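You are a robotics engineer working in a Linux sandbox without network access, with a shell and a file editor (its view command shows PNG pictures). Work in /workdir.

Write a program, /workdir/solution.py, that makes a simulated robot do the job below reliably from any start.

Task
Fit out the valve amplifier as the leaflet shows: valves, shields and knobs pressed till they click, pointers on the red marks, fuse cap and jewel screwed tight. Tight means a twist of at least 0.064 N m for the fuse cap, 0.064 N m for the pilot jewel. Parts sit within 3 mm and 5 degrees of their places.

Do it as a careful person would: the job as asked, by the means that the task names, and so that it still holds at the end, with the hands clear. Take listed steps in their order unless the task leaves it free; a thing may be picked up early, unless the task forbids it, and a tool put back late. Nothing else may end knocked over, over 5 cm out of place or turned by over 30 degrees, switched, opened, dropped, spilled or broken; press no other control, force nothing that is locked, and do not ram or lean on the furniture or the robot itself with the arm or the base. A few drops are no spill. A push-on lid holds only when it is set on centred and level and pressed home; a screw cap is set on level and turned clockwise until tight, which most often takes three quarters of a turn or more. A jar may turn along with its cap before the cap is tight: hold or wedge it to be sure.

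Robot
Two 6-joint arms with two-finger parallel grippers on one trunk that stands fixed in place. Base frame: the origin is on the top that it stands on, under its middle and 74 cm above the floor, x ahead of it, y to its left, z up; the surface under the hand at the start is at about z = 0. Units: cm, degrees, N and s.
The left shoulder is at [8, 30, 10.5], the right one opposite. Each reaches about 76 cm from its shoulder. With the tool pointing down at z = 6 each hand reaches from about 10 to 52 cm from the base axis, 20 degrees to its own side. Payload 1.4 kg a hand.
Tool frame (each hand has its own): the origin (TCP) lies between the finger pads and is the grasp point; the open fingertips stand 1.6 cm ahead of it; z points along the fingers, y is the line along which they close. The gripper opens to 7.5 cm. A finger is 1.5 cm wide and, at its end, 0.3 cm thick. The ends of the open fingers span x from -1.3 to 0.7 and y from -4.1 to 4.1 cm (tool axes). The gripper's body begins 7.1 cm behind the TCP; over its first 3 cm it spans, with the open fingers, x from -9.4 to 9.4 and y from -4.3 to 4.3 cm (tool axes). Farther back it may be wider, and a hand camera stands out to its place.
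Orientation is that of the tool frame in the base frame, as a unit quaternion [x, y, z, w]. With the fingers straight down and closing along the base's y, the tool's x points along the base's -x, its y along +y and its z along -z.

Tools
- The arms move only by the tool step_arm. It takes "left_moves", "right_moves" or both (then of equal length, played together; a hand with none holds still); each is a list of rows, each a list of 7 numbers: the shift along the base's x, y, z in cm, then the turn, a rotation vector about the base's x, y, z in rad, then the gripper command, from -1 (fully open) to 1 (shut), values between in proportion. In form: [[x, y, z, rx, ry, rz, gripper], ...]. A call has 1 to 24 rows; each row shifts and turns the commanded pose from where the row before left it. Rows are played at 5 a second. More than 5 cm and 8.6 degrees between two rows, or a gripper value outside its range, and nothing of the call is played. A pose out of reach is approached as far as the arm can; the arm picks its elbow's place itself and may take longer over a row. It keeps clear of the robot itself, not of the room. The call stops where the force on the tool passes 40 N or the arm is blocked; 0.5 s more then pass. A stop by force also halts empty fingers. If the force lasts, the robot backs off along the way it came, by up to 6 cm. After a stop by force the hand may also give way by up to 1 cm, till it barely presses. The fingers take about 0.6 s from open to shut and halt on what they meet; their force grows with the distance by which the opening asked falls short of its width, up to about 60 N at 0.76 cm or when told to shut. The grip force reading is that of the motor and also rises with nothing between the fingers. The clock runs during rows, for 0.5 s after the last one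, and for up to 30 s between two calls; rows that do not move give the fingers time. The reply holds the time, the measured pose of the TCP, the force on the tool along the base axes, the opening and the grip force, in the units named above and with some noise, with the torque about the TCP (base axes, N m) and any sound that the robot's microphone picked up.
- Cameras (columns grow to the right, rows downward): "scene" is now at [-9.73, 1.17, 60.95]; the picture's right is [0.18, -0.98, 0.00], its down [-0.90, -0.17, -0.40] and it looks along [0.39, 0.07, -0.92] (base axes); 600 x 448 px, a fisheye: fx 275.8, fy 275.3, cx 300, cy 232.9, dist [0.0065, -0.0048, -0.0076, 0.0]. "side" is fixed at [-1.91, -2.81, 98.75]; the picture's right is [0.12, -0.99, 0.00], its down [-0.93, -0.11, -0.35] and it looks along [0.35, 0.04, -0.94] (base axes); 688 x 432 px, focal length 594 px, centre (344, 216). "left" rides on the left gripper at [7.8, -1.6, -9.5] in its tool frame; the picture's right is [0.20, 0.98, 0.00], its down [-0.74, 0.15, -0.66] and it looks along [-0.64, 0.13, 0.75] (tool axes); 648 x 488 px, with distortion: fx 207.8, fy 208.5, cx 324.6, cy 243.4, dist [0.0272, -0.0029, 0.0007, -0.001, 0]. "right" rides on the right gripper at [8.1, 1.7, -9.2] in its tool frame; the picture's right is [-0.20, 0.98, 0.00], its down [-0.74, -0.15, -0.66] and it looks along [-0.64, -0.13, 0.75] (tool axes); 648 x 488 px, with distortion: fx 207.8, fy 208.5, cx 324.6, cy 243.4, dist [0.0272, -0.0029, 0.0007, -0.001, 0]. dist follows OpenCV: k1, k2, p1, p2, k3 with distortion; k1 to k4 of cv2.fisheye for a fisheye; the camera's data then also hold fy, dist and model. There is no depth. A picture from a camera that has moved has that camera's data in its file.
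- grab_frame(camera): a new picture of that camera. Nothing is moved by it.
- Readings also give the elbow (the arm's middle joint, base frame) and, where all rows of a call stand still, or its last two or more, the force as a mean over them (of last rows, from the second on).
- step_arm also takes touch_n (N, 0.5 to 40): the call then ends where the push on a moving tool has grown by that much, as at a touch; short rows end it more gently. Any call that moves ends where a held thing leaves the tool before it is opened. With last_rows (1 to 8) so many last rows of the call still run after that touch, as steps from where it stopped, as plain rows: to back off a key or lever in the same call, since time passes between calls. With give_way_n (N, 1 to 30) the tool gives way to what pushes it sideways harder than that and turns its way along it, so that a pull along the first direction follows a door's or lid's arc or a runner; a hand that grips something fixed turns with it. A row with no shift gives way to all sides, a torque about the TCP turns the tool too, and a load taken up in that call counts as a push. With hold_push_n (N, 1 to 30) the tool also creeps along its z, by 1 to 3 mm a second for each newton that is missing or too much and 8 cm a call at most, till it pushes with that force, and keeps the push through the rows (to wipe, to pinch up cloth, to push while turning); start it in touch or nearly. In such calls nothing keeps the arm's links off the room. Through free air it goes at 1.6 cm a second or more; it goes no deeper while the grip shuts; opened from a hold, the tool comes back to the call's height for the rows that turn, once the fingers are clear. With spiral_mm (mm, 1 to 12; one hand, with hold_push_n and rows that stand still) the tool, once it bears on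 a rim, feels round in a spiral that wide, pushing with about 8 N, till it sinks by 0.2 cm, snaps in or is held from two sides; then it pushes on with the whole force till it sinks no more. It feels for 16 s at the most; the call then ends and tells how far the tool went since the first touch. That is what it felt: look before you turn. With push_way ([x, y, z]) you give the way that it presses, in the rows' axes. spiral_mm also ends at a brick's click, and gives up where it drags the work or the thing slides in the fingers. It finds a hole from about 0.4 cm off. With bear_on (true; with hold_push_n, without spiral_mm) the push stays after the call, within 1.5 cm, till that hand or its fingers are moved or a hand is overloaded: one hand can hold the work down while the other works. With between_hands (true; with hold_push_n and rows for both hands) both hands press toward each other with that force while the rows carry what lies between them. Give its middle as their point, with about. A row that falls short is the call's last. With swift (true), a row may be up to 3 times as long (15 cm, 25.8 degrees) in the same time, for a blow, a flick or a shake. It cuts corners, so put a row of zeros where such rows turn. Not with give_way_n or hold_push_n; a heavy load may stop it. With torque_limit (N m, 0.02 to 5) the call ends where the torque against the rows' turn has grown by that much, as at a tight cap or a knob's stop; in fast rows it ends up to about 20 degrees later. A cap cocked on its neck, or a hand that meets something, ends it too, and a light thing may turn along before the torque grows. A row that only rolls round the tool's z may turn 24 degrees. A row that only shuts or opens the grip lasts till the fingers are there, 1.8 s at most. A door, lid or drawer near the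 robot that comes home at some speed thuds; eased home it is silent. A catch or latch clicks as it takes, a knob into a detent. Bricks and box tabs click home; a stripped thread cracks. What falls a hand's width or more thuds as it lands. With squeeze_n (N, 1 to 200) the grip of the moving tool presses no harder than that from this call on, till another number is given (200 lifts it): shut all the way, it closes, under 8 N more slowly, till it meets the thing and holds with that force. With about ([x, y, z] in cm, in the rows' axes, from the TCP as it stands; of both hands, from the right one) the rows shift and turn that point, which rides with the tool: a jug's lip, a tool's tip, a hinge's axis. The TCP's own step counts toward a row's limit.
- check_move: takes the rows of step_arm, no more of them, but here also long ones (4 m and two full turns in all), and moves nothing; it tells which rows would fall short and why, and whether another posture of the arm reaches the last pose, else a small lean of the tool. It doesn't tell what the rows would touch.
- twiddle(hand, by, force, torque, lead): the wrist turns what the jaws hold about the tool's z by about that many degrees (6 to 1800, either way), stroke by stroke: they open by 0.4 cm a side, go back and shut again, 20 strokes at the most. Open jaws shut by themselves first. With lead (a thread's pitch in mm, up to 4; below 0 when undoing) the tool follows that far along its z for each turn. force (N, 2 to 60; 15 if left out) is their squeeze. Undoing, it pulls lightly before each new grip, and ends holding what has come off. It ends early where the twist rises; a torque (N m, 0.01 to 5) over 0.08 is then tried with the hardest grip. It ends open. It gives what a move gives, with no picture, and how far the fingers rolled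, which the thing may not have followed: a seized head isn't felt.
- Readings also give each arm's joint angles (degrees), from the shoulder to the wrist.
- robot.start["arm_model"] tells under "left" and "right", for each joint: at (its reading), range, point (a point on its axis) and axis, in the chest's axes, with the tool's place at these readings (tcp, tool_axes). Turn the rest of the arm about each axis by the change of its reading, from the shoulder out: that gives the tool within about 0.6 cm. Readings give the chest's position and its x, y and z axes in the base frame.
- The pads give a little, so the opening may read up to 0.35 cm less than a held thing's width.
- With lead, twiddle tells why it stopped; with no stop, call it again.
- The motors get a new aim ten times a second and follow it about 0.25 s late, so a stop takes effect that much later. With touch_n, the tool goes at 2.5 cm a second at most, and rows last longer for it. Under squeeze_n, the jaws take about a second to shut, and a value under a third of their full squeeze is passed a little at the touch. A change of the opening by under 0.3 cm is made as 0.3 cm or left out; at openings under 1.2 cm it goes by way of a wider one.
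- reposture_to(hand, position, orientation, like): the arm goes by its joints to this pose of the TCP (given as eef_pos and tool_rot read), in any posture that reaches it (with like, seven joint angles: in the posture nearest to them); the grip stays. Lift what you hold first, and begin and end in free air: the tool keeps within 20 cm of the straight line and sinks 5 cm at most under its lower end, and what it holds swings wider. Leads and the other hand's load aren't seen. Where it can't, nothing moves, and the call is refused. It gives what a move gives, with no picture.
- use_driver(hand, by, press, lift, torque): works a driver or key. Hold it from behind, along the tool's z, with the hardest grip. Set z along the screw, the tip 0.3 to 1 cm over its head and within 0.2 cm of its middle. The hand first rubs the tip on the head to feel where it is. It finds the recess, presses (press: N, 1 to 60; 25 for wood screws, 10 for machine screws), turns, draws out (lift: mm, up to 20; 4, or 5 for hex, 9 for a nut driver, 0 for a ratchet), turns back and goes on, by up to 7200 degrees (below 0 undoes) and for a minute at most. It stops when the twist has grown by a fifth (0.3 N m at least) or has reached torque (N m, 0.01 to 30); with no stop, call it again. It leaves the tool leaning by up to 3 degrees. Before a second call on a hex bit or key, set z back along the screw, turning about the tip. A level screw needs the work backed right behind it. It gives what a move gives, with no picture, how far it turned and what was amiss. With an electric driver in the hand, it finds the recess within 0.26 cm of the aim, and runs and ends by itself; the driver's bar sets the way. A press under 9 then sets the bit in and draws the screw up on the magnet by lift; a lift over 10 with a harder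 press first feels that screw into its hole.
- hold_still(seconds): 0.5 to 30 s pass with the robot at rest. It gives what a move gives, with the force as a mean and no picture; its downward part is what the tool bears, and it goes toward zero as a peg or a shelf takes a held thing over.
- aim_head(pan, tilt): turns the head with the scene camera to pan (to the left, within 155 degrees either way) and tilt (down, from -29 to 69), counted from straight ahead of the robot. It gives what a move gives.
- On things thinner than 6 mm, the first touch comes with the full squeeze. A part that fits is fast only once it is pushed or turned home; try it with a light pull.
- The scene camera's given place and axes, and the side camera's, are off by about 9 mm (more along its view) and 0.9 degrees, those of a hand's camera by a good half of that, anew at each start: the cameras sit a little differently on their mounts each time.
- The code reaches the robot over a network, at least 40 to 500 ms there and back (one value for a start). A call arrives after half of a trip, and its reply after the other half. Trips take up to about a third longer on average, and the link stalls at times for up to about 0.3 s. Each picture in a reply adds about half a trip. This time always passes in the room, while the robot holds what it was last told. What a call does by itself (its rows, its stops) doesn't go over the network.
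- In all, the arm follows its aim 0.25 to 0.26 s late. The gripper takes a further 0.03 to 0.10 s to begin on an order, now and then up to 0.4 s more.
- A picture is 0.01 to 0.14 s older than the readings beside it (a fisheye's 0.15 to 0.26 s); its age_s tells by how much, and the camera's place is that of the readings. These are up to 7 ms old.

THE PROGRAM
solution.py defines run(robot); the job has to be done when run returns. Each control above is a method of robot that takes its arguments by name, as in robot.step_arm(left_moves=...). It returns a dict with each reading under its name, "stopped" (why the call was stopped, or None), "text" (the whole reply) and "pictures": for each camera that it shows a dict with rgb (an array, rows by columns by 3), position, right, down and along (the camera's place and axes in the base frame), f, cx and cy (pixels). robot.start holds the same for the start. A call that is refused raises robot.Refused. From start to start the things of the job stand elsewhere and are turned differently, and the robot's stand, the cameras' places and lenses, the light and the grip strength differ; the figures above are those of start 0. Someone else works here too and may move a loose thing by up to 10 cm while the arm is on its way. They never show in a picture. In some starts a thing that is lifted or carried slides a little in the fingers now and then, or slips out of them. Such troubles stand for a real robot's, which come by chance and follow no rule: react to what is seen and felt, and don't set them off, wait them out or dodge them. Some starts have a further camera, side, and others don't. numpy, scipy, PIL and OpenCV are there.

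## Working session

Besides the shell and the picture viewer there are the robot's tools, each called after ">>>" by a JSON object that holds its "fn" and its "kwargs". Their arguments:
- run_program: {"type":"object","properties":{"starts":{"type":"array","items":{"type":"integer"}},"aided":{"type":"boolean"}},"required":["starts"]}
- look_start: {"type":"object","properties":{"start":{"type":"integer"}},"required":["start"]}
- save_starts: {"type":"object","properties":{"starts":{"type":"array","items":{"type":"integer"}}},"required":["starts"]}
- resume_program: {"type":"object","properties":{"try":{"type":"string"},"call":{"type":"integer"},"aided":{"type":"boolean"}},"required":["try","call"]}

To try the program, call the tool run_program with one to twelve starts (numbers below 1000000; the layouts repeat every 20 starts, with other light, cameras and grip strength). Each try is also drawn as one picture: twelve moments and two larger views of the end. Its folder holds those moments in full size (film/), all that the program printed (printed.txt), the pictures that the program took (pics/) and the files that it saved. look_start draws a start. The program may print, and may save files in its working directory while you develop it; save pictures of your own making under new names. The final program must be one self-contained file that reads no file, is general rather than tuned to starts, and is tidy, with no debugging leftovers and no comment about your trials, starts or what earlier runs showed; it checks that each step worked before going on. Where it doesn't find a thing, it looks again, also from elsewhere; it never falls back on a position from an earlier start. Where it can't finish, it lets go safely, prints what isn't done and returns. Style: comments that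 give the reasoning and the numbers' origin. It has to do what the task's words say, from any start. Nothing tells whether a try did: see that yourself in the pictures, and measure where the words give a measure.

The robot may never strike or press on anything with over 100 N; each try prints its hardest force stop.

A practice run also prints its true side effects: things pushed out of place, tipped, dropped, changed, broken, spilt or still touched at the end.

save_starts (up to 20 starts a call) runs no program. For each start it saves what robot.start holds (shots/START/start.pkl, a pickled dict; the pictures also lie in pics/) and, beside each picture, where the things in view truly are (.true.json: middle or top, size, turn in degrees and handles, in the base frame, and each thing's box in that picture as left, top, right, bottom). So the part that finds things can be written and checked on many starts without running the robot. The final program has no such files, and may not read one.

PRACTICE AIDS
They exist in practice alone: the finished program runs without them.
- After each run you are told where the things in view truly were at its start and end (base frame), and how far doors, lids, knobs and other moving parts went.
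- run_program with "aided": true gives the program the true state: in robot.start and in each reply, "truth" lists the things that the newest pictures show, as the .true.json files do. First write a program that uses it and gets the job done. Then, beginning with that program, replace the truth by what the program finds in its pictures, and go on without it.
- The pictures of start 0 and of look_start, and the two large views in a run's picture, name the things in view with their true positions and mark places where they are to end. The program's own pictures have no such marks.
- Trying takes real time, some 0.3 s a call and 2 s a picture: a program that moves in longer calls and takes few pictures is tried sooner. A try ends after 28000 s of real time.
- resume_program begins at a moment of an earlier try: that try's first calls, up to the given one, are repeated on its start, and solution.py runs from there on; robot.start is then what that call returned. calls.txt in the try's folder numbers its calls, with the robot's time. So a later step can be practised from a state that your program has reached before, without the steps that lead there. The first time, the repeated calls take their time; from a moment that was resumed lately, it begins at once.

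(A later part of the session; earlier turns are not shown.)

>>> {"fn": "run_program", "kwargs": {"starts": [51,48,68,71], "aided": true}}

```text
start 51: the program ran to its end; ended at 1520 s after 682 calls; force stops 0; side effects: none; picture: runs/023_start51/film.png
truly, at the start (base frame, cm): amplifier chassis middle [33.3, 1.5, 6.4], turned -89.0 degrees; mains fuse middle [34.8, 32.6, 2.7], turned -89.0 degrees; rectifier valve middle [34.9, 26.1, 5.6], turned -89.0 degrees; power valve middle [41.3, 32.7, 6.3], turned -89.0 degrees; power valve middle [41.4, 26.2, 6.3], turned -89.0 degrees; preamp valve middle [42.7, -21.8, 3.8], turned -89.0 degrees; preamp valve middle [42.8, -26.8, 3.8], turned -89.0 degrees; preamp valve middle [42.9, -31.8, 3.8], turned -89.0 degrees; valve shield middle [35.2, -19.9, 4.0], turned -89.0 degrees; valve shield middle [35.3, -26.1, 4.0], turned -89.0 degrees; valve shield middle [35.4, -32.3, 4.0], turned -89.0 degrees; fuse cap middle [27.1, 31.4, 2.5], turned -89.0 degrees; pilot jewel middle [27.2, 24.9, 2.1], turned -89.0 degrees; pointer knob middle [28.2, -19.6, 2.2], turned -54.0 degrees; pointer knob middle [28.2, -26.1, 2.2], turned -139.0 degrees; pointer knob middle [28.4, -32.1, 2.2], turned -74.0 degrees
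truly, at the end (base frame, cm): amplifier chassis middle [33.3, 1.5, 6.4], turned -89.0 degrees; rectifier valve middle [38.0, 7.4, 10.5], turned -146.0 degrees; power valve middle [38.2, -4.2, 11.2], turned -170.0 degrees; power valve middle [38.1, 1.6, 11.2], turned -143.0 degrees; preamp valve middle [32.8, 7.3, 9.3], turned -76.0 degrees; preamp valve middle [32.9, 1.5, 9.3], turned -84.0 degrees; preamp valve middle [33.0, -4.3, 9.3], turned -71.0 degrees; valve shield middle [32.8, 7.3, 9.4], turned -91.0 degrees; valve shield middle [32.9, 1.5, 9.4], turned -77.0 degrees; valve shield middle [33.0, -4.3, 9.4], turned -49.0 degrees; fuse cap middle [30.9, 13.7, 8.8], turned -121.0 degrees; pilot jewel middle [31.3, -10.7, 7.8], turned -152.0 degrees; pointer knob middle [28.2, 7.2, 7.9], turned -89.0 degrees; pointer knob middle [28.3, 1.4, 7.9], turned -90.0 degrees; pointer knob middle [28.4, -4.4, 7.9], turned -89.0 degrees; amplifier job board middle [34.8, 1.5, 1.5], turned -89.0 degrees
All parts are fitted.

start 48: the program ran to its end; ended at 1362 s after 710 calls; force stops 1, the hardest at 40 N; side effects: none; picture: runs/023_start48/film.png
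truly, at the start (base frame, cm): amplifier chassis middle [27.5, -3.0, 6.4], turned -90.0 degrees; mains fuse middle [29.5, 28.0, 2.7], turned -90.0 degrees; rectifier valve middle [29.5, 21.5, 5.6], turned -90.0 degrees; power valve middle [36.0, 28.0, 6.3], turned -90.0 degrees; power valve middle [36.0, 21.5, 6.3], turned -90.0 degrees; preamp valve middle [36.5, -26.5, 3.8], turned -90.0 degrees; preamp valve middle [36.5, -31.5, 3.8], turned -90.0 degrees; preamp valve middle [36.5, -36.5, 3.8], turned -90.0 degrees; valve shield middle [29.0, -24.5, 4.0], turned -90.0 degrees; valve shield middle [29.0, -30.7, 4.0], turned -90.0 degrees; valve shield middle [29.0, -36.9, 4.0], turned -90.0 degrees; fuse cap middle [21.8, 27.0, 2.5], turned -90.0 degrees; pilot jewel middle [21.8, 20.5, 2.1], turned -90.0 degrees; pointer knob middle [22.0, -24.1, 2.2], turned -55.0 degrees; pointer knob middle [21.9, -30.6, 2.2], turned -140.0 degrees; pointer knob middle [22.0, -36.5, 2.2], turned -75.0 degrees
truly, at the end (base frame, cm): amplifier chassis middle [27.5, -3.0, 6.4], turned -90.0 degrees; rectifier valve middle [32.3, 2.8, 10.5], turned -136.0 degrees; power valve middle [32.3, -8.8, 11.2], turned -162.0 degrees; power valve middle [32.3, -3.0, 11.2], turned -145.0 degrees; preamp valve middle [27.1, 2.8, 9.3], turned -71.0 degrees; preamp valve middle [27.1, -3.0, 9.3], turned -66.0 degrees; preamp valve middle [27.1, -8.8, 9.3], turned -65.0 degrees; valve shield middle [27.1, 2.8, 9.4], turned -87.0 degrees; valve shield middle [27.1, -3.0, 9.4], turned -67.0 degrees; valve shield middle [27.1, -8.8, 9.4], turned -51.0 degrees; fuse cap middle [25.3, 9.2, 8.8], turned -102.0 degrees; pilot jewel middle [25.3, -15.2, 7.8], turned -93.0 degrees; pointer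 knob middle [22.5, 2.8, 7.9], turned -90.0 degrees; pointer knob middle [22.5, -3.0, 7.9], turned -90.0 degrees; pointer knob middle [22.5, -8.8, 7.9], turned -90.0 degrees; amplifier job board middle [29.0, -3.0, 1.5], turned -90.0 degrees
Trying again: the right arm was stopped: out of reach, approached as far as the arm can: row 3 (row 3: the arm would meet the robot's body; short by 0.3 cm and 0.0 degrees).
Trying again: the right arm was stopped: out of reach, approached as far as the arm can: row 3 (row 3: the arm would meet the robot's body; short by 0.5 cm and 0.0 degrees).
All parts are fitted.

start 68: the program ran to its end; ended at 1375 s after 716 calls; force stops 1, the hardest at 40 N; side effects: none; picture: runs/023_start68/film.png
truly, at the start (base frame, cm): amplifier chassis middle [27.5, -3.0, 6.4], turned -90.0 degrees; rectifier valve middle [29.5, 21.5, 5.6], turned -90.0 degrees; power valve middle [36.0, 28.0, 6.3], turned -90.0 degrees; power valve middle [36.0, 21.5, 6.3], turned -90.0 degrees; preamp valve middle [36.5, -26.5, 3.8], turned -90.0 degrees; preamp valve middle [36.5, -31.5, 3.8], turned -90.0 degrees; preamp valve middle [36.5, -36.5, 3.8], turned -90.0 degrees; valve shield middle [29.0, -24.5, 4.0], turned -90.0 degrees; valve shield middle [29.0, -30.7, 4.0], turned -90.0 degrees; valve shield middle [29.0, -36.9, 4.0], turned -90.0 degrees; fuse cap middle [21.8, 27.0, 2.5], turned -90.0 degrees; pilot jewel middle [21.8, 20.5, 2.1], turned -90.0 degrees; pointer knob middle [22.0, -24.1, 2.2], turned -55.0 degrees; pointer knob middle [21.9, -30.6, 2.2], turned -140.0 degrees; pointer knob middle [22.0, -36.5, 2.2], turned -75.0 degrees; amplifier leaflet middle [54.7, -1.8, 13.3], turned -87.0 degrees
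truly, at the end (base frame, cm): amplifier chassis middle [27.5, -3.0, 6.4], turned -90.0 degrees; rectifier valve middle [32.3, 2.8, 10.5], turned -136.0 degrees; power valve middle [32.3, -8.8, 11.2], turned -162.0 degrees; power valve middle [32.3, -3.0, 11.2], turned -146.0 degrees; preamp valve middle [27.1, 2.8, 9.3], turned -71.0 degrees; preamp valve middle [27.1, -3.0, 9.3], turned -66.0 degrees; preamp valve middle [27.1, -8.8, 9.3], turned -65.0 degrees; valve shield middle [27.1, 2.8, 9.4], turned -172.0 degrees; valve shield middle [27.1, -3.0, 9.4], turned -67.0 degrees; valve shield middle [27.1, -8.8, 9.4], turned -51.0 degrees; fuse cap middle [25.3, 9.2, 8.8], turned -102.0 degrees; pilot jewel middle [25.3, -15.2, 7.8], turned -94.0 degrees; pointer knob middle [22.5, -3.0, 7.9], turned -90.0 degrees; pointer knob middle [22.5, 2.8, 7.9], turned -90.0 degrees; pointer knob middle [22.5, -8.8, 7.9], turned -90.0 degrees; amplifier job board middle [29.0, -3.0, 1.5], turned -90.0 degrees
Trying again: the right arm was stopped: out of reach, approached as far as the arm can: row 3 (row 3: the arm would meet the robot's body; short by 0.4 cm and 0.0 degrees).
Trying again: the right arm was stopped: out of reach, approached as far as the arm can: row 4 (row 4: the arm would meet the robot's body; short by 0.5 cm and 1.0 degrees).
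All parts are fitted.

start 71: the program ran to its end; ended at 1378 s after 690 calls; force stops 1, the hardest at 40 N; side effects: none; picture: runs/023_start71/film.png
truly, at the start (base frame, cm): amplifier chassis middle [33.3, 1.5, 6.4], turned -89.0 degrees; mains fuse middle [34.8, 32.6, 2.7], turned -89.0 degrees; rectifier valve middle [34.9, 26.1, 5.6], turned -89.0 degrees; power valve middle [41.3, 32.7, 6.3], turned -89.0 degrees; power valve middle [41.4, 26.2, 6.3], turned -89.0 degrees; preamp valve middle [42.7, -21.8, 3.8], turned -89.0 degrees; preamp valve middle [42.8, -26.8, 3.8], turned -89.0 degrees; preamp valve middle [42.9, -31.8, 3.8], turned -89.0 degrees; valve shield middle [35.2, -19.9, 4.0], turned -89.0 degrees; valve shield middle [35.3, -26.1, 4.0], turned -89.0 degrees; valve shield middle [35.4, -32.3, 4.0], turned -89.0 degrees; fuse cap middle [27.1, 31.4, 2.5], turned -89.0 degrees; pilot jewel middle [27.2, 24.9, 2.1], turned -89.0 degrees; pointer knob middle [28.2, -19.6, 2.2], turned -54.0 degrees; pointer knob middle [28.2, -26.1, 2.2], turned -139.0 degrees; pointer knob middle [28.4, -32.1, 2.2], turned -74.0 degrees
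truly, at the end (base frame, cm): amplifier chassis middle [33.3, 1.5, 6.4], turned -89.0 degrees; rectifier valve middle [38.0, 7.4, 10.5], turned -146.0 degrees; power valve middle [38.2, -4.2, 11.2], turned -170.0 degrees; power valve middle [38.1, 1.6, 11.2], turned -144.0 degrees; preamp valve middle [32.8, 7.3, 9.3], turned -76.0 degrees; preamp valve middle [32.9, 1.5, 9.3], turned -84.0 degrees; preamp valve middle [33.0, -4.3, 9.3], turned -60.0 degrees; valve shield middle [32.8, 7.3, 9.4], turned -93.0 degrees; valve shield middle [32.9, 1.5, 9.4], turned -77.0 degrees; valve shield middle [33.0, -4.3, 9.4], turned -49.0 degrees; fuse cap middle [30.9, 13.7, 8.8], turned -113.0 degrees; pilot jewel middle [31.3, -10.7, 7.8], turned -153.0 degrees; pointer knob middle [28.1, 7.2, 7.9], turned -89.0 degrees; pointer knob middle [28.3, 1.4, 7.9], turned -90.0 degrees; pointer knob middle [28.4, -4.4, 7.9], turned -89.0 degrees; amplifier job board middle [34.8, 1.5, 1.5], turned -89.0 degrees
All parts are fitted.
```

```bash
cd /workdir; grep -A14 -m1 "== preamp" runs/023_start51/out.txt | cut -c1-260; for s in 48 68; do echo "--- $s"; grep -B5 -A1 "robot's body" runs/023_start$s/out.txt | grep -vE "PRINT|truth" | cut -c1-190; done; grep -h "force on the tool" runs/023_*/out.txt | cut -c1-100; cd tmp; grep -hE "FAIL|Trying|LIMIT|BUMP" d1.txt d2.txt | cut -c1-420; wc -l d1.txt d2.txt
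```

```text
  317 == preamp valve (-0.4, 5.8) call 143 cpu 63
  317  grasp right 40 12  [  9.04 -23.6   -5.4 ]
  322    sight 145 marks [0] score 0.66 at [  8.88 -23.46  -5.46] moved [-0.16  0.14 -0.06] tilt 0.0 yaw 11.6 | err [-0.11  0.   -0.09] tilt 0 yaw -0.0
  327     settle x2 [ 0.03  0.   -0.04] lead [ 0.34  0.45  0.44 -0.6   0.35  0.5 ]
  327    sight 148 marks [0] score 0.7 at [  8.89 -23.26  -5.56] moved [ 0.01  0.21 -0.1 ] tilt 0.0 yaw 11.6 | err [-0.09  0.21 -0.19] tilt 0 yaw -0.0
  335  grasped True 151 1.97
  354     settle x1 [-0.05  0.06  0.12] lead [ 0.34  0.45  0.44 -0.6   0.35  0.5 ]
  354    measure 158 marks [20, 30] score [0.39 0.35 0.   0.   0.  ] at [-0.31  5.7   2.05] moved [ 0.01 -0.   -0.04] tilt 0.2 yaw 24.6 | err [-0.01 -0.    0.02] tilt 1 yaw 13.0
  366     settle x3 [-0.04  0.01 -0.05] lead [ 0.5   0.72  0.29 -0.16  0.89  0.58]
  366    measure 163 marks [16, 29] score [ 0.38  0.3  -0.1  -0.1   0.  ] at [-0.41  5.72  1.02] moved [-0.01 -0.01 -0.04] tilt 0.9 yaw 24.4 | err [-0.01 -0.09 -0.01] tilt 0 yaw 13.0
  374     press 8 [-0.65  5.76  0.4 ] [-2.2 -4.4  7. ] 1.96 0
  375     press 11 [-0.71  5.69  0.13] [-0.7 -2.4 10.6] 1.96 0
  376    ! 168 step_arm ['heard: snap']
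  376     press 14 [-0.81  5.64 -0.32] [ 0.4 -0.9 15.4] 1.96 1
  378     press 0 [-0.47  5.76  0.07] [0.5 1.  6.3] 1.96 1
--- 48
 1142 == pointer knob (-5.3, 5.8) call 568 cpu 156
 1142  grasp right 5 32  [ -5.64 -21.14  -5.4 ]
 1149    sight 570 marks [34] score 0.69 at [ -5.67 -21.17  -5.43] moved [-0.03 -0.03 -0.03] tilt 0.0 yaw 34.6 | err [-0.    0.04 -0.01] tilt 0 yaw 35.0
 1154     settle x2 [0.   0.02 0.03] lead [ 0.17  0.54  0.09 -0.28  0.29  0.23]
 1154    sight 573 marks [30] score 0.65 at [ -5.64 -21.14  -5.47] moved [ 0.02  0.03 -0.04] tilt 0.0 yaw 35.0 | err [ 0.02  0.07 -0.05] tilt 0 yaw 35.0
 1156    ! 574 step_arm ["right hand out of reach, approached as far as the arm can: row 3 (row 3: the arm would meet the robot's body; short by 0.3 cm and 0.0 degrees)"]
 1157  recover 575 [(array([-1.01, 25.97,  9.05]), 3.67), (array([ -5.77, -21.19,  -2.02]), 1.75)]
--
 1299 == pointer knob (-5.3, -5.8) call 664 cpu 183
 1299  grasp right 25 16  [ -5.65 -33.56  -5.4 ]
 1307    sight 667 marks [0] score 0.7 at [ -5.68 -33.71  -5.39] moved [-0.03 -0.14  0.01] tilt 0.0 yaw 14.3 | err [ 0.01 -0.16  0.03] tilt 0 yaw 15.0
 1310     settle x1 [-0.   -0.07  0.03] lead [ 0.21  0.6   0.28 -0.37  0.55  0.51]
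 1310    sight 669 marks [0] score 0.73 at [ -5.7  -33.67  -5.37] moved [-0.02  0.04  0.02] tilt 0.0 yaw 14.0 | err [-0.01 -0.12  0.05] tilt 0 yaw 15.0
 1312    ! 670 step_arm ["right hand out of reach, approached as far as the arm can: row 3 (row 3: the arm would meet the robot's body; short by 0.5 cm and 0.0 degrees)"]
 1312  recover 671 [(array([ 9.09, 15.02, 10.1 ]), 1.47), (array([ -6.23, -33.74,  -1.78]), 1.78)]
--- 68
 1275 == pointer knob (-5.3, -5.8) call 645 cpu 186
 1275  grasp right 25 16  [ -5.62 -33.72  -5.4 ]
 1284    sight 648 marks [0] score 0.7 at [ -5.62 -33.72  -5.41] moved [ 0.    0.   -0.01] tilt 0.0 yaw 14.9 | err [ 0.08 -0.17  0.01] tilt 0 yaw 15.0
 1288     settle x2 [ 0.01 -0.02 -0.  ] lead [ 0.08  0.45  0.6  -0.68  0.39  0.4 ]
 1288    sight 651 marks [0] score 0.71 at [ -5.6  -33.65  -5.46] moved [ 0.02  0.07 -0.05] tilt 0.0 yaw 14.4 | err [ 0.09 -0.1  -0.04] tilt 0 yaw 15.0
 1290    ! 652 step_arm ["right hand out of reach, approached as far as the arm can: row 3 (row 3: the arm would meet the robot's body; short by 0.4 cm and 0.0 degrees)"]
 1291  recover 653 [(array([ 4.03, 19.47,  7.11]), 1.46), (array([ -6.21, -33.74,  -1.87]), 1.8)]
--
 1293 == pointer knob (-5.3, -5.8) call 657 cpu 188
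 1293  grasp right 20 14  [ -5.6  -33.65  -5.46]
 1294    sight 659 marks [0] score 0.75 at [ -5.43 -33.65  -5.47] moved [ 0.17  0.   -0.01] tilt 0.0 yaw 5.9 | err [ 0.07 -0.03 -0.05] tilt 0 yaw 6.0
 1296    ! 660 step_arm ["right hand out of reach, approached as far as the arm can: row 4 (row 4: the arm would meet the robot's body; short by 0.5 cm and 1.0 degrees)"]
 1297  recover 661 [(array([ 4.02, 19.47,  7.1 ]), 1.46), (array([ -5.89, -33.96,   0.35]), 1.8)]
  433    ! 229 step_arm ['heard: snap', 'stopped in row 2 (right hand): the force on the tool passed
 1308    ! 671 step_arm ['stopped in row 1 (right hand): the force on the tool passed its limit at 4
  278    ! 139 step_arm ['heard: snap', 'stopped in row 2 (left hand): the force on the tool passed 
   60 d1.txt
   60 d2.txt
  120 total
```

```bash
cd /workdir; ls; wc -l dev/p*.py
```

```text
dev
dev_013
dev_014
dev_018
pics
runs
shots
sol_022.py
solution.py
start0
tmp
  238 dev/p1_core.py
  263 dev/p2_panel.py
  388 dev/p3_parts.py
  395 dev/p4_motion.py
  666 dev/p5_job.py
 1950 total
```

```bash
cd /workdir; cat dev/p4_motion.py
```

```text
# ---------------------------------------------------------------------------------------------
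# Moving a hand
# ---------------------------------------------------------------------------------------------

WIDE_OPEN = 7.5
MAST = np.array([[0, 0, z, 3.5] for z in range(0, 50, 4)])  # balls (x, y, z, radius), base frame
# The same in the tool frame, round the palm, its far side, the camera, the fingers and their tips.
HAND_BALLS = [(0, 0, -8.5, 6.5), (-6, 0, -7.5, 5.5), (8, 0, -10, 3.5),
              (-1.5, 0, -3, 5), (0, 0, 0, 4)]
STIFFNESS = np.array([80, 80, 80, 10, 10, 10.0])  # N m/rad: force reading against joint lag


@functools.cache
def hand_points(width):
    """Points on the fingers, the palm and the camera, in the tool frame."""
    points = []
    for z in (1.6, 0.8, 0, -1, -2, -3, -4.3, -5.3, -7):
        thick = np.interp(-z, [-1.6, 0, 7], [0.3, 0.45, 2.0])
        for x in np.linspace(0.75, finger_flare(z), 3 + int(-finger_flare(z) / 1.3)):
            points += [[x, side * (width / 2 + out), z] for side in (-1, 1) for out in (0, thick)]
    palm = itertools.product((-9.4, -6, -3, 0, 3.5), (-4.3, -2, 0, 2, 4.3), (-7.1, -11))
    camera = [[x, y, z] for x, z in ((7.8, -8.3), (6, -10), (10, -10.5)) for y in (-3.2, 0, 3.2)]
    return np.array([*points, *palm, *camera])


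class Obstacles:
    """What a hand must keep clear of, in the chassis frame: fixed blocks and upright posts."""

    # (middle x, middle y, half length, half width, top): the body, the two transformers, the
    # leaflet with the shelves behind, and the mat.
    BLOCKS = np.array([[0, 0, 8.5, 16, 0], [5.3, 12, 3.1, 2.9, 5.2], [5.3, -12, 3.1, 2.9, 5.2],
                       [26, 0, 10, 60, 8], [0, 0, 60, 60, MAT_Z]])

    def __init__(self):
        self.posts = {}  # (x, y, radius, top) of each loose part and each seat

    def table(self, skip):
        return np.reshape([post for key, post in self.posts.items() if key not in skip], (-1, 4))

    def gap(self, points, skip=()):
        """The least distance from the points to anything; below 0 where one is inside."""
        level, blocks, posts = points[:, None, :2], self.BLOCKS, self.table(skip)
        aside = np.hstack([(np.abs(level - blocks[:, :2]) - blocks[:, 2:4]).max(-1),
                           np.linalg.norm(level - posts[:, :2], axis=-1) - posts[:, 2]])
        above = points[:, 2:] - np.r_[blocks[:, 4], posts[:, 3]]
        inside = np.minimum(np.maximum(aside, above), 0)
        return (np.hypot(np.maximum(aside, 0), np.maximum(above, 0)) + inside).min()

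    def hide(self, points, eye, skip=()):
        """Which points a post or a transformer hides from the eye."""
        hidden = np.zeros(points.shape[:-1], bool)
        ray = eye - points
        run = np.linalg.norm(ray[..., :2], axis=-1)
        for x, y, radius, top in [*self.table(skip), *self.BLOCKS[1:3, [0, 1, 2, 4]]]:
            to_post = [x, y] - points[..., :2]
            along = (to_post * ray[..., :2]).sum(-1) / run
            half_chord = radius ** 2 - (to_post ** 2).sum(-1) + along ** 2
            entry = np.maximum(along - np.sqrt(np.abs(half_chord)), 0)
            height = points[..., 2] + ray[..., 2] * entry / run
            hidden |= (half_chord > 0) & (along > 0) & (height < top)
        return hidden


class Hand:
    """One arm with its gripper and its camera.

    Goals are true poses of the tool in the chassis frame; `command` and `read` are in the base
    frame, as the motors count.
    """

    def __init__(self, robot, side, calibration, obstacles):
        self.robot, self.side = robot, side
        self.calibration, self.obstacles = calibration, obstacles
        self.sign = 1 if side == "left" else -1
        self.arm = calibration.arms[side]
        self.other = None  # the other hand
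        self.stopped = None  # why the last call was stopped
        self.opening = WIDE_OPEN
        self.part, self.held = None, None  # what the jaws hold, and its pose in the tool frame
        self.grasped, self.belief = None, None  # that pose at the grasp, and a score for each slip
        self.lead = np.zeros(6)  # degrees by which the joints are sent past their goal
        self.keep_off = 6.5  # cm from its own foot's axis; nearer, the robot holds the hand back
        self.berth = 0.0  # cm that it keeps from the other arm beyond the outline
        self.clicks = 0  # how many have been heard in this hand's calls
        self.note(robot.start)
        self.command = self.read

    def note(self, reply):
        """Takes over a reply's readings. The pose is finer than the joint angles' 0.1 degrees."""
        self.read = read_pose(reply, self.side)
        self.angles = [float(angle) for angle in reply[self.side + "_joint angles"]]
        coarse = np.array(self.angles)[Arm.JOINTS]
        fine = self.arm.solve(self.read, coarse)
        self.joints = coarse if fine is None else fine
        self.width = reply[self.side + "_gripper_width"]

    def call(self, control, **arguments):
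        """Calls one of the robot's controls and listens for a click."""
        try:
            reply = control(**arguments)
        except self.robot.Refused as refusal:
            raise Failed(f"the robot refused a call: {refusal}") from None
        self.clicks += bool(re.search("heard:.*(snap|click)", reply["text"]))
        return reply

    def step(self, rows, **options):
        reply = self.call(self.robot.step_arm, **{self.side + "_moves": rows}, **options)
        self.note(reply)
        self.other.note(reply)
        fell_short = re.search("out of reach.*", reply["text"])
        self.stopped = reply["stopped"] or (fell_short and fell_short[0])

    def relax(self):
        """Commands the pose that the tool has.

        After a stop or a search the robot has changed the command by an unknown amount, and only
        reposture_to takes an absolute one.
        """
        self.command = self.read
        place, quaternion = self.read[:3, 3], Rotation.from_matrix(self.read[:3, :3]).as_quat()
        self.note(self.call(self.robot.reposture_to, hand=self.side, position=place.tolist(),
                            orientation=quaternion.tolist(), like=self.angles))

    def holds(self, kind):
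        """Whether the shut jaws stand at such a part's width; the pads give by up to 3.5 mm."""
        return abs(self.width - kind.width) < 0.35

    def has_lost_part(self):
        """The jaws go on squeezing, so they shut once a part has slipped out."""
        return self.part is not None and self.width < 0.5 * self.part.kind.width

    def true(self):
        """Where the tool truly is."""
        return self.calibration.tool(self.side, self.read, self.joints)

    def joints_for(self, goal):
        """The joint readings at which the tool truly is at the goal, or None."""
        read, joints = self.calibration.chassis() @ goal, self.joints
        for _ in range(3):
            joints = self.arm.solve(read, joints)
            if joints is None:
                return None
            read = read @ inverse(self.calibration.tool(self.side, read, joints)) @ goal
        return self.arm.solve(read, joints)

    def outward(self, place):
        """The heading from the arm's foot to a place."""
        way = place - carry(inverse(self.calibration.chassis()), self.arm.foot)
        return np.degrees(np.arctan2(way[1], way[0]))

    def need_joints(self, goal):
        joints = self.joints_for(goal)
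        if self.arm.room(joints) < 0:
            raise Failed(f"the {self.side} arm can't reach {goal[:3, 3].round(1)}")
        return joints

    def leaned(self, goal):
        """The goal, tilted about the jaws' line as far as the wrist needs that high up."""
        for lean in np.radians(range(0, 33, 4)):
            leaned = goal @ pose(np.zeros(3), turn([0, -lean, 0]))
            if self.arm.room(self.joints_for(leaned)) > 1.5:
                return leaned
        return goal

    def look(self):
        """A new picture from this hand's camera, placed in the chassis frame."""
        picture = self.call(self.robot.grab_frame, camera=self.side)["pictures"][self.side]
        view = self.calibration.place(View(picture), self.side, self.joints)
        self.read = view.given @ inverse(self.calibration.seats[self.side])
        view.fingers = [(hand.true(), hand.width) for hand in (self, self.other)]
        return view

    def jaws(self):
        """The gripper command for the wanted opening."""
        return float(np.clip(1 - 2 * self.opening / WIDE_OPEN, -1, 1))

    def play(self, poses, **options):
        """Commands the poses one a row. True if all were played as asked.

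        The robot takes 24 rows a call, of 5 cm and 0.15 rad at most; longer ones are split.
        """
        rows = []
        for before, after in itertools.pairwise([self.command, *poses]):
            step = step_between(before, after)
            count = int(max(np.linalg.norm(step[:3]) / 4.5, np.linalg.norm(step[3:]) / 0.14)) + 1
            rows += [[*map(float, step / count), self.jaws()]] * count
        for first in range(0, len(rows), 24):
            chunk = rows[first:first + 24]
            self.step(chunk, **options)
            for row in chunk:
                self.command = nudged(self.command, np.array(row[:6]))
            if self.stopped:
                self.relax()
            if self.has_lost_part():
                raise Failed(f"the {self.part.kind.name} slipped out of the fingers")
            if self.stopped:
                return False
        return True

    def play_joints(self, path, **options):
        low, high = self.arm.low + 0.3, self.arm.high - 0.3
        poses = [self.arm.forward(np.clip(joints + self.lead, low, high)) for joints in path]
        return self.play(poses, **options)

    def move(self, path):
        """Goes along a path of joint angles on which nothing should stop it.

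        Where the robot holds it back from the other arm or its own foot, later plans keep wider.
        """
        if not self.play_joints(path):
            if "other arm" in self.stopped:
                self.berth += 2
            elif "out of reach" in self.stopped:
                self.keep_off += 0.5
            raise Failed(f"the {self.side} arm was stopped: {self.stopped}")

    def grip(self, opening, squeeze=None):
        """Opens or shuts the jaws; three still rows give them their 0.6 s."""
        self.opening = opening
        self.play([self.command] * 3, **({} if squeeze is None else {"squeeze_n": squeeze}))

    def slide(self, goal, pace=0.6):
        """A straight move at `pace` cm a row."""
        start = self.arm.forward(self.arm.solve(self.command, self.joints) - self.lead)
        step = step_between(start, self.arm.forward(self.need_joints(goal)))
        count = int(max(np.linalg.norm(step[:3]), 20 * np.linalg.norm(step[3:])) / pace) + 1
        path = [self.joints]
        for share in np.linspace(0, 1, count + 1)[1:]:
            joints = self.arm.solve(nudged(start, step * share), path[-1])
            path.append(path[-1] if joints is None else joints)
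        self.move(path[1:] + path[-1:])

    def arrive(self, path, within, tries):
        """Goes along a path of joint angles in free air till it stops `within` cm of its end.

        Friction holds each joint about half a degree (3 mm at the tool) behind its command, and
        it sticks on small corrections. So the whole way is gone again, led by what was missing.
        """
        tip = self.arm.forward(path[-1]) @ (np.eye(4) if self.held is None else self.held)
        for tries_left in reversed(range(tries)):
            self.move(path)
            lag = path[-1] - self.joints
            miss = self.arm.jacobian(path[-1], tip[:3, 3])[:3] @ np.radians(lag)
            if np.linalg.norm(miss * [1, 1, 0.5]) < within or not tries_left:
                return
            self.lead = np.clip(self.lead + 0.8 * lag, -2.5, 2.5)

    def settle(self, goal, within, tries=3):
        """Comes to rest at the goal, ready to go on down.

        Each joint backs off by over twice its friction and comes in the way that it will go on;
        a joint that the way down hardly moves always comes in from the same side.
        """
        wanted = self.need_joints(goal)
        slope = self.arm.jacobian(wanted, self.arm.forward(wanted)[:3, 3])
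        way = np.degrees(np.linalg.solve(slope, np.r_[-1.2 * UP, 0, 0, 0]))
        back = np.where(way < -0.2, -1, 1) * np.maximum(np.abs(way), 1.8)
        self.arrive(wanted - np.outer([1, 1, 0.7, 0.4, 0.15, 0, 0], back), within, tries)

    def press(self, goal, forces):
        """Keeps the tool at the goal while the held part is pressed down, one force (N) a row.

        The wrist is eight times softer than the arm, so a command straight below would fold it
        and push sideways; each joint is led by just the torque that it has to bear.
        """
        joints = self.need_joints(goal)
        tip = (self.arm.forward(joints) @ self.held)[:3, 3]
        per_newton = np.degrees(self.arm.jacobian(joints, tip)[:3].T @ -UP / 100 / STIFFNESS)
        return self.play_joints(joints + np.outer(forces, per_newton))

    def feel_in(self):
        """Lets the robot feel round in a spiral of 3 mm, where the held part bears on a rim."""
        self.step([[0.0] * 6 + [self.jaws()]], hold_push_n=4, spiral_mm=3, push_way=[0, 0, -1])
        self.relax()

    def outline(self, joints):
        """Balls (x, y, z, radius) round the forearm, the wrist with its motor, and the hand."""
        tool, points, axes = self.arm.chain(joints)
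        motor = points[4] + (points[4] - points[5]) @ axes[4] * axes[4] / 2
        arm = [[*point, 4.8] for point in np.linspace(points[2], points[3], 6)]
        hand = [[*carry(tool, ball[:3]), ball[3]] for ball in HAND_BALLS]
        return np.array([*arm, [*motor, 5.8], [*points[5], 5], *hand])

    def apart(self, joints, others=None):
        """The gap to the head's mast and to the other arm, as it is or at the joints `others`."""
        others = self.other.joints if others is None else others
        mine, theirs = self.outline(joints), np.vstack([MAST, self.other.outline(others)])
        distances = np.linalg.norm(mine[:, None, :3] - theirs[:, :3], axis=-1)
        berths = np.where(np.arange(len(theirs)) < len(MAST), 0, self.berth + self.other.berth)
        return (distances - mine[:, 3:] - theirs[:, 3] - berths).min()

    def gap(self, points, skip=()):
        """The least distance from points of this hand to the obstacles and to its own foot."""
        from_foot = carry(self.calibration.chassis(), points) - self.arm.foot * [1, 1, 0]
        from_foot[:, 2] = np.maximum(from_foot[:, 2] - 10.5, 0)  # up to the shoulder
        own = np.linalg.norm(from_foot, axis=1).min() - self.keep_off
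        return min(own, self.obstacles.gap(points, skip))

    def clearance(self, joints):
        """The gap round the hand and its load on a journey; the racks' top counts as the floor."""
        tool = self.calibration.tool(self.side, self.arm.forward(joints), joints)
        points = carry(tool, hand_points(round(max(self.width, self.opening), 1)))
        if self.part:
            points = np.vstack([points, carry(tool @ self.held, self.part.kind.becomes.hull())])
        return min(self.gap(points), points[:, 2].min() - RACK_Z)

    def path_through(self, stations):
        """Rows of joint angles through the stations, about 1.8 cm or 6 degrees apart."""
        path = []
        for first, second in itertools.pairwise(stations):
            step = step_between(self.arm.forward(first), self.arm.forward(second))
            count = int(max(np.linalg.norm(step[:3]) / 1.8, np.abs(second - first).max() / 6)) + 1
            path += list(np.linspace(first, second, count + 1)[1:]) + [second]
        return path

    def lifted(self, joints, height, back):
        """Joints for the tool higher up and nearer; it leans forward as far as the wrist needs."""
        tool = self.arm.forward(joints)
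        out = (tool[:3, 3] - self.arm.foot) * [1, 1, 0]
        outward = unit(out)
        back = min(back, np.linalg.norm(out) - 22)  # any nearer, the camera meets the shoulder
        for lean in np.radians([0, 8, 16, 24, 32, 45]):
            step = np.r_[UP * height - outward * back, np.cross(outward, UP) * lean]
            found = self.arm.solve(nudged(tool, step), joints)
            if self.arm.room(found) > 1.5:
                return found
        return None

    def way_to(self, end):
        """The lowest arch to these joints that keeps 1.5 cm clear, or as much as its ends do.

        Failing that, the best one that falls short of it by under 5 mm, or None.
        """
        start = self.joints
        ends = [(self.arm.forward(joints)[:3, 3], self.clearance(joints))
                for joints in (start, end)]
        apart = min(2.0, self.apart(start), self.apart(end))

        def shortfall(joints):
            place = self.arm.forward(joints)[:3, 3]
            wanted = min([1.5] + [0.8 * gap + 0.1 * np.linalg.norm(place - at) for at, gap in ends])
            return max(wanted - self.clearance(joints), apart - self.apart(joints) - 0.5)

        best, best_path = 0.5, None
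        lowest = min(at[2] for at, _ in ends)
        for over, back in [(None, 0), *itertools.product((2, 4, 6, 9, 12, 16, 20), (0, 4, 9))]:
            stations = [start, end]
            if over:
                stations[1:1] = [self.lifted(joints, max(lowest + over - at[2], 1), back)
                                 for joints, (at, _) in zip((start, end), ends)]
            if any(joints is None for joints in stations):
                continue
            path, worst = self.path_through(stations), 0
            for joints in path:
                worst = max(worst, shortfall(joints))
                if worst >= best:
                    break
            if worst < best:
                best, best_path = worst, path
            if best <= 0:
                break
        return best_path

    def travel(self, goal, make_room=True):
        """Goes to the goal through free air; the other hand steps back if it is in the way."""
        end = self.need_joints(goal)
        path = self.way_to(end) if self.apart(end) > 2 or not make_room else None
        if path is None and make_room:
            self.other.step_back(end)
            path = self.way_to(end)
        if path is None:
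            raise Failed(f"the {self.side} arm has no clear way to {goal[:3, 3].round(1)}")
        self.move(path)

    def aimed(self, place, tilt, heading):
        """A pose for the left hand, mirrored for the right; it tilts and turns to suit the arm."""
        for more in (0, 8, 16, 24, 32):
            axes = pointing(tilt + more, self.sign * heading * (1 - more / 40))
            goal = pose(np.multiply(place, [1, self.sign, 1]), axes)
            if self.arm.room(self.joints_for(goal)) > 3:
                break
        return goal

    def step_back(self, others=None):
        """Goes to its own side, 10 cm beside the chassis and well over the tallest loose part.

        It goes farther out till it is 4 cm from the other arm, as it is or at the joints `others`.
        """
        for aside in range(26, 47, 4):
            goal = self.aimed([-1, aside, 9], 25, 0)
            if self.apart(self.need_joints(goal), others) > 4:
                break
        self.travel(goal, make_room=False)
```

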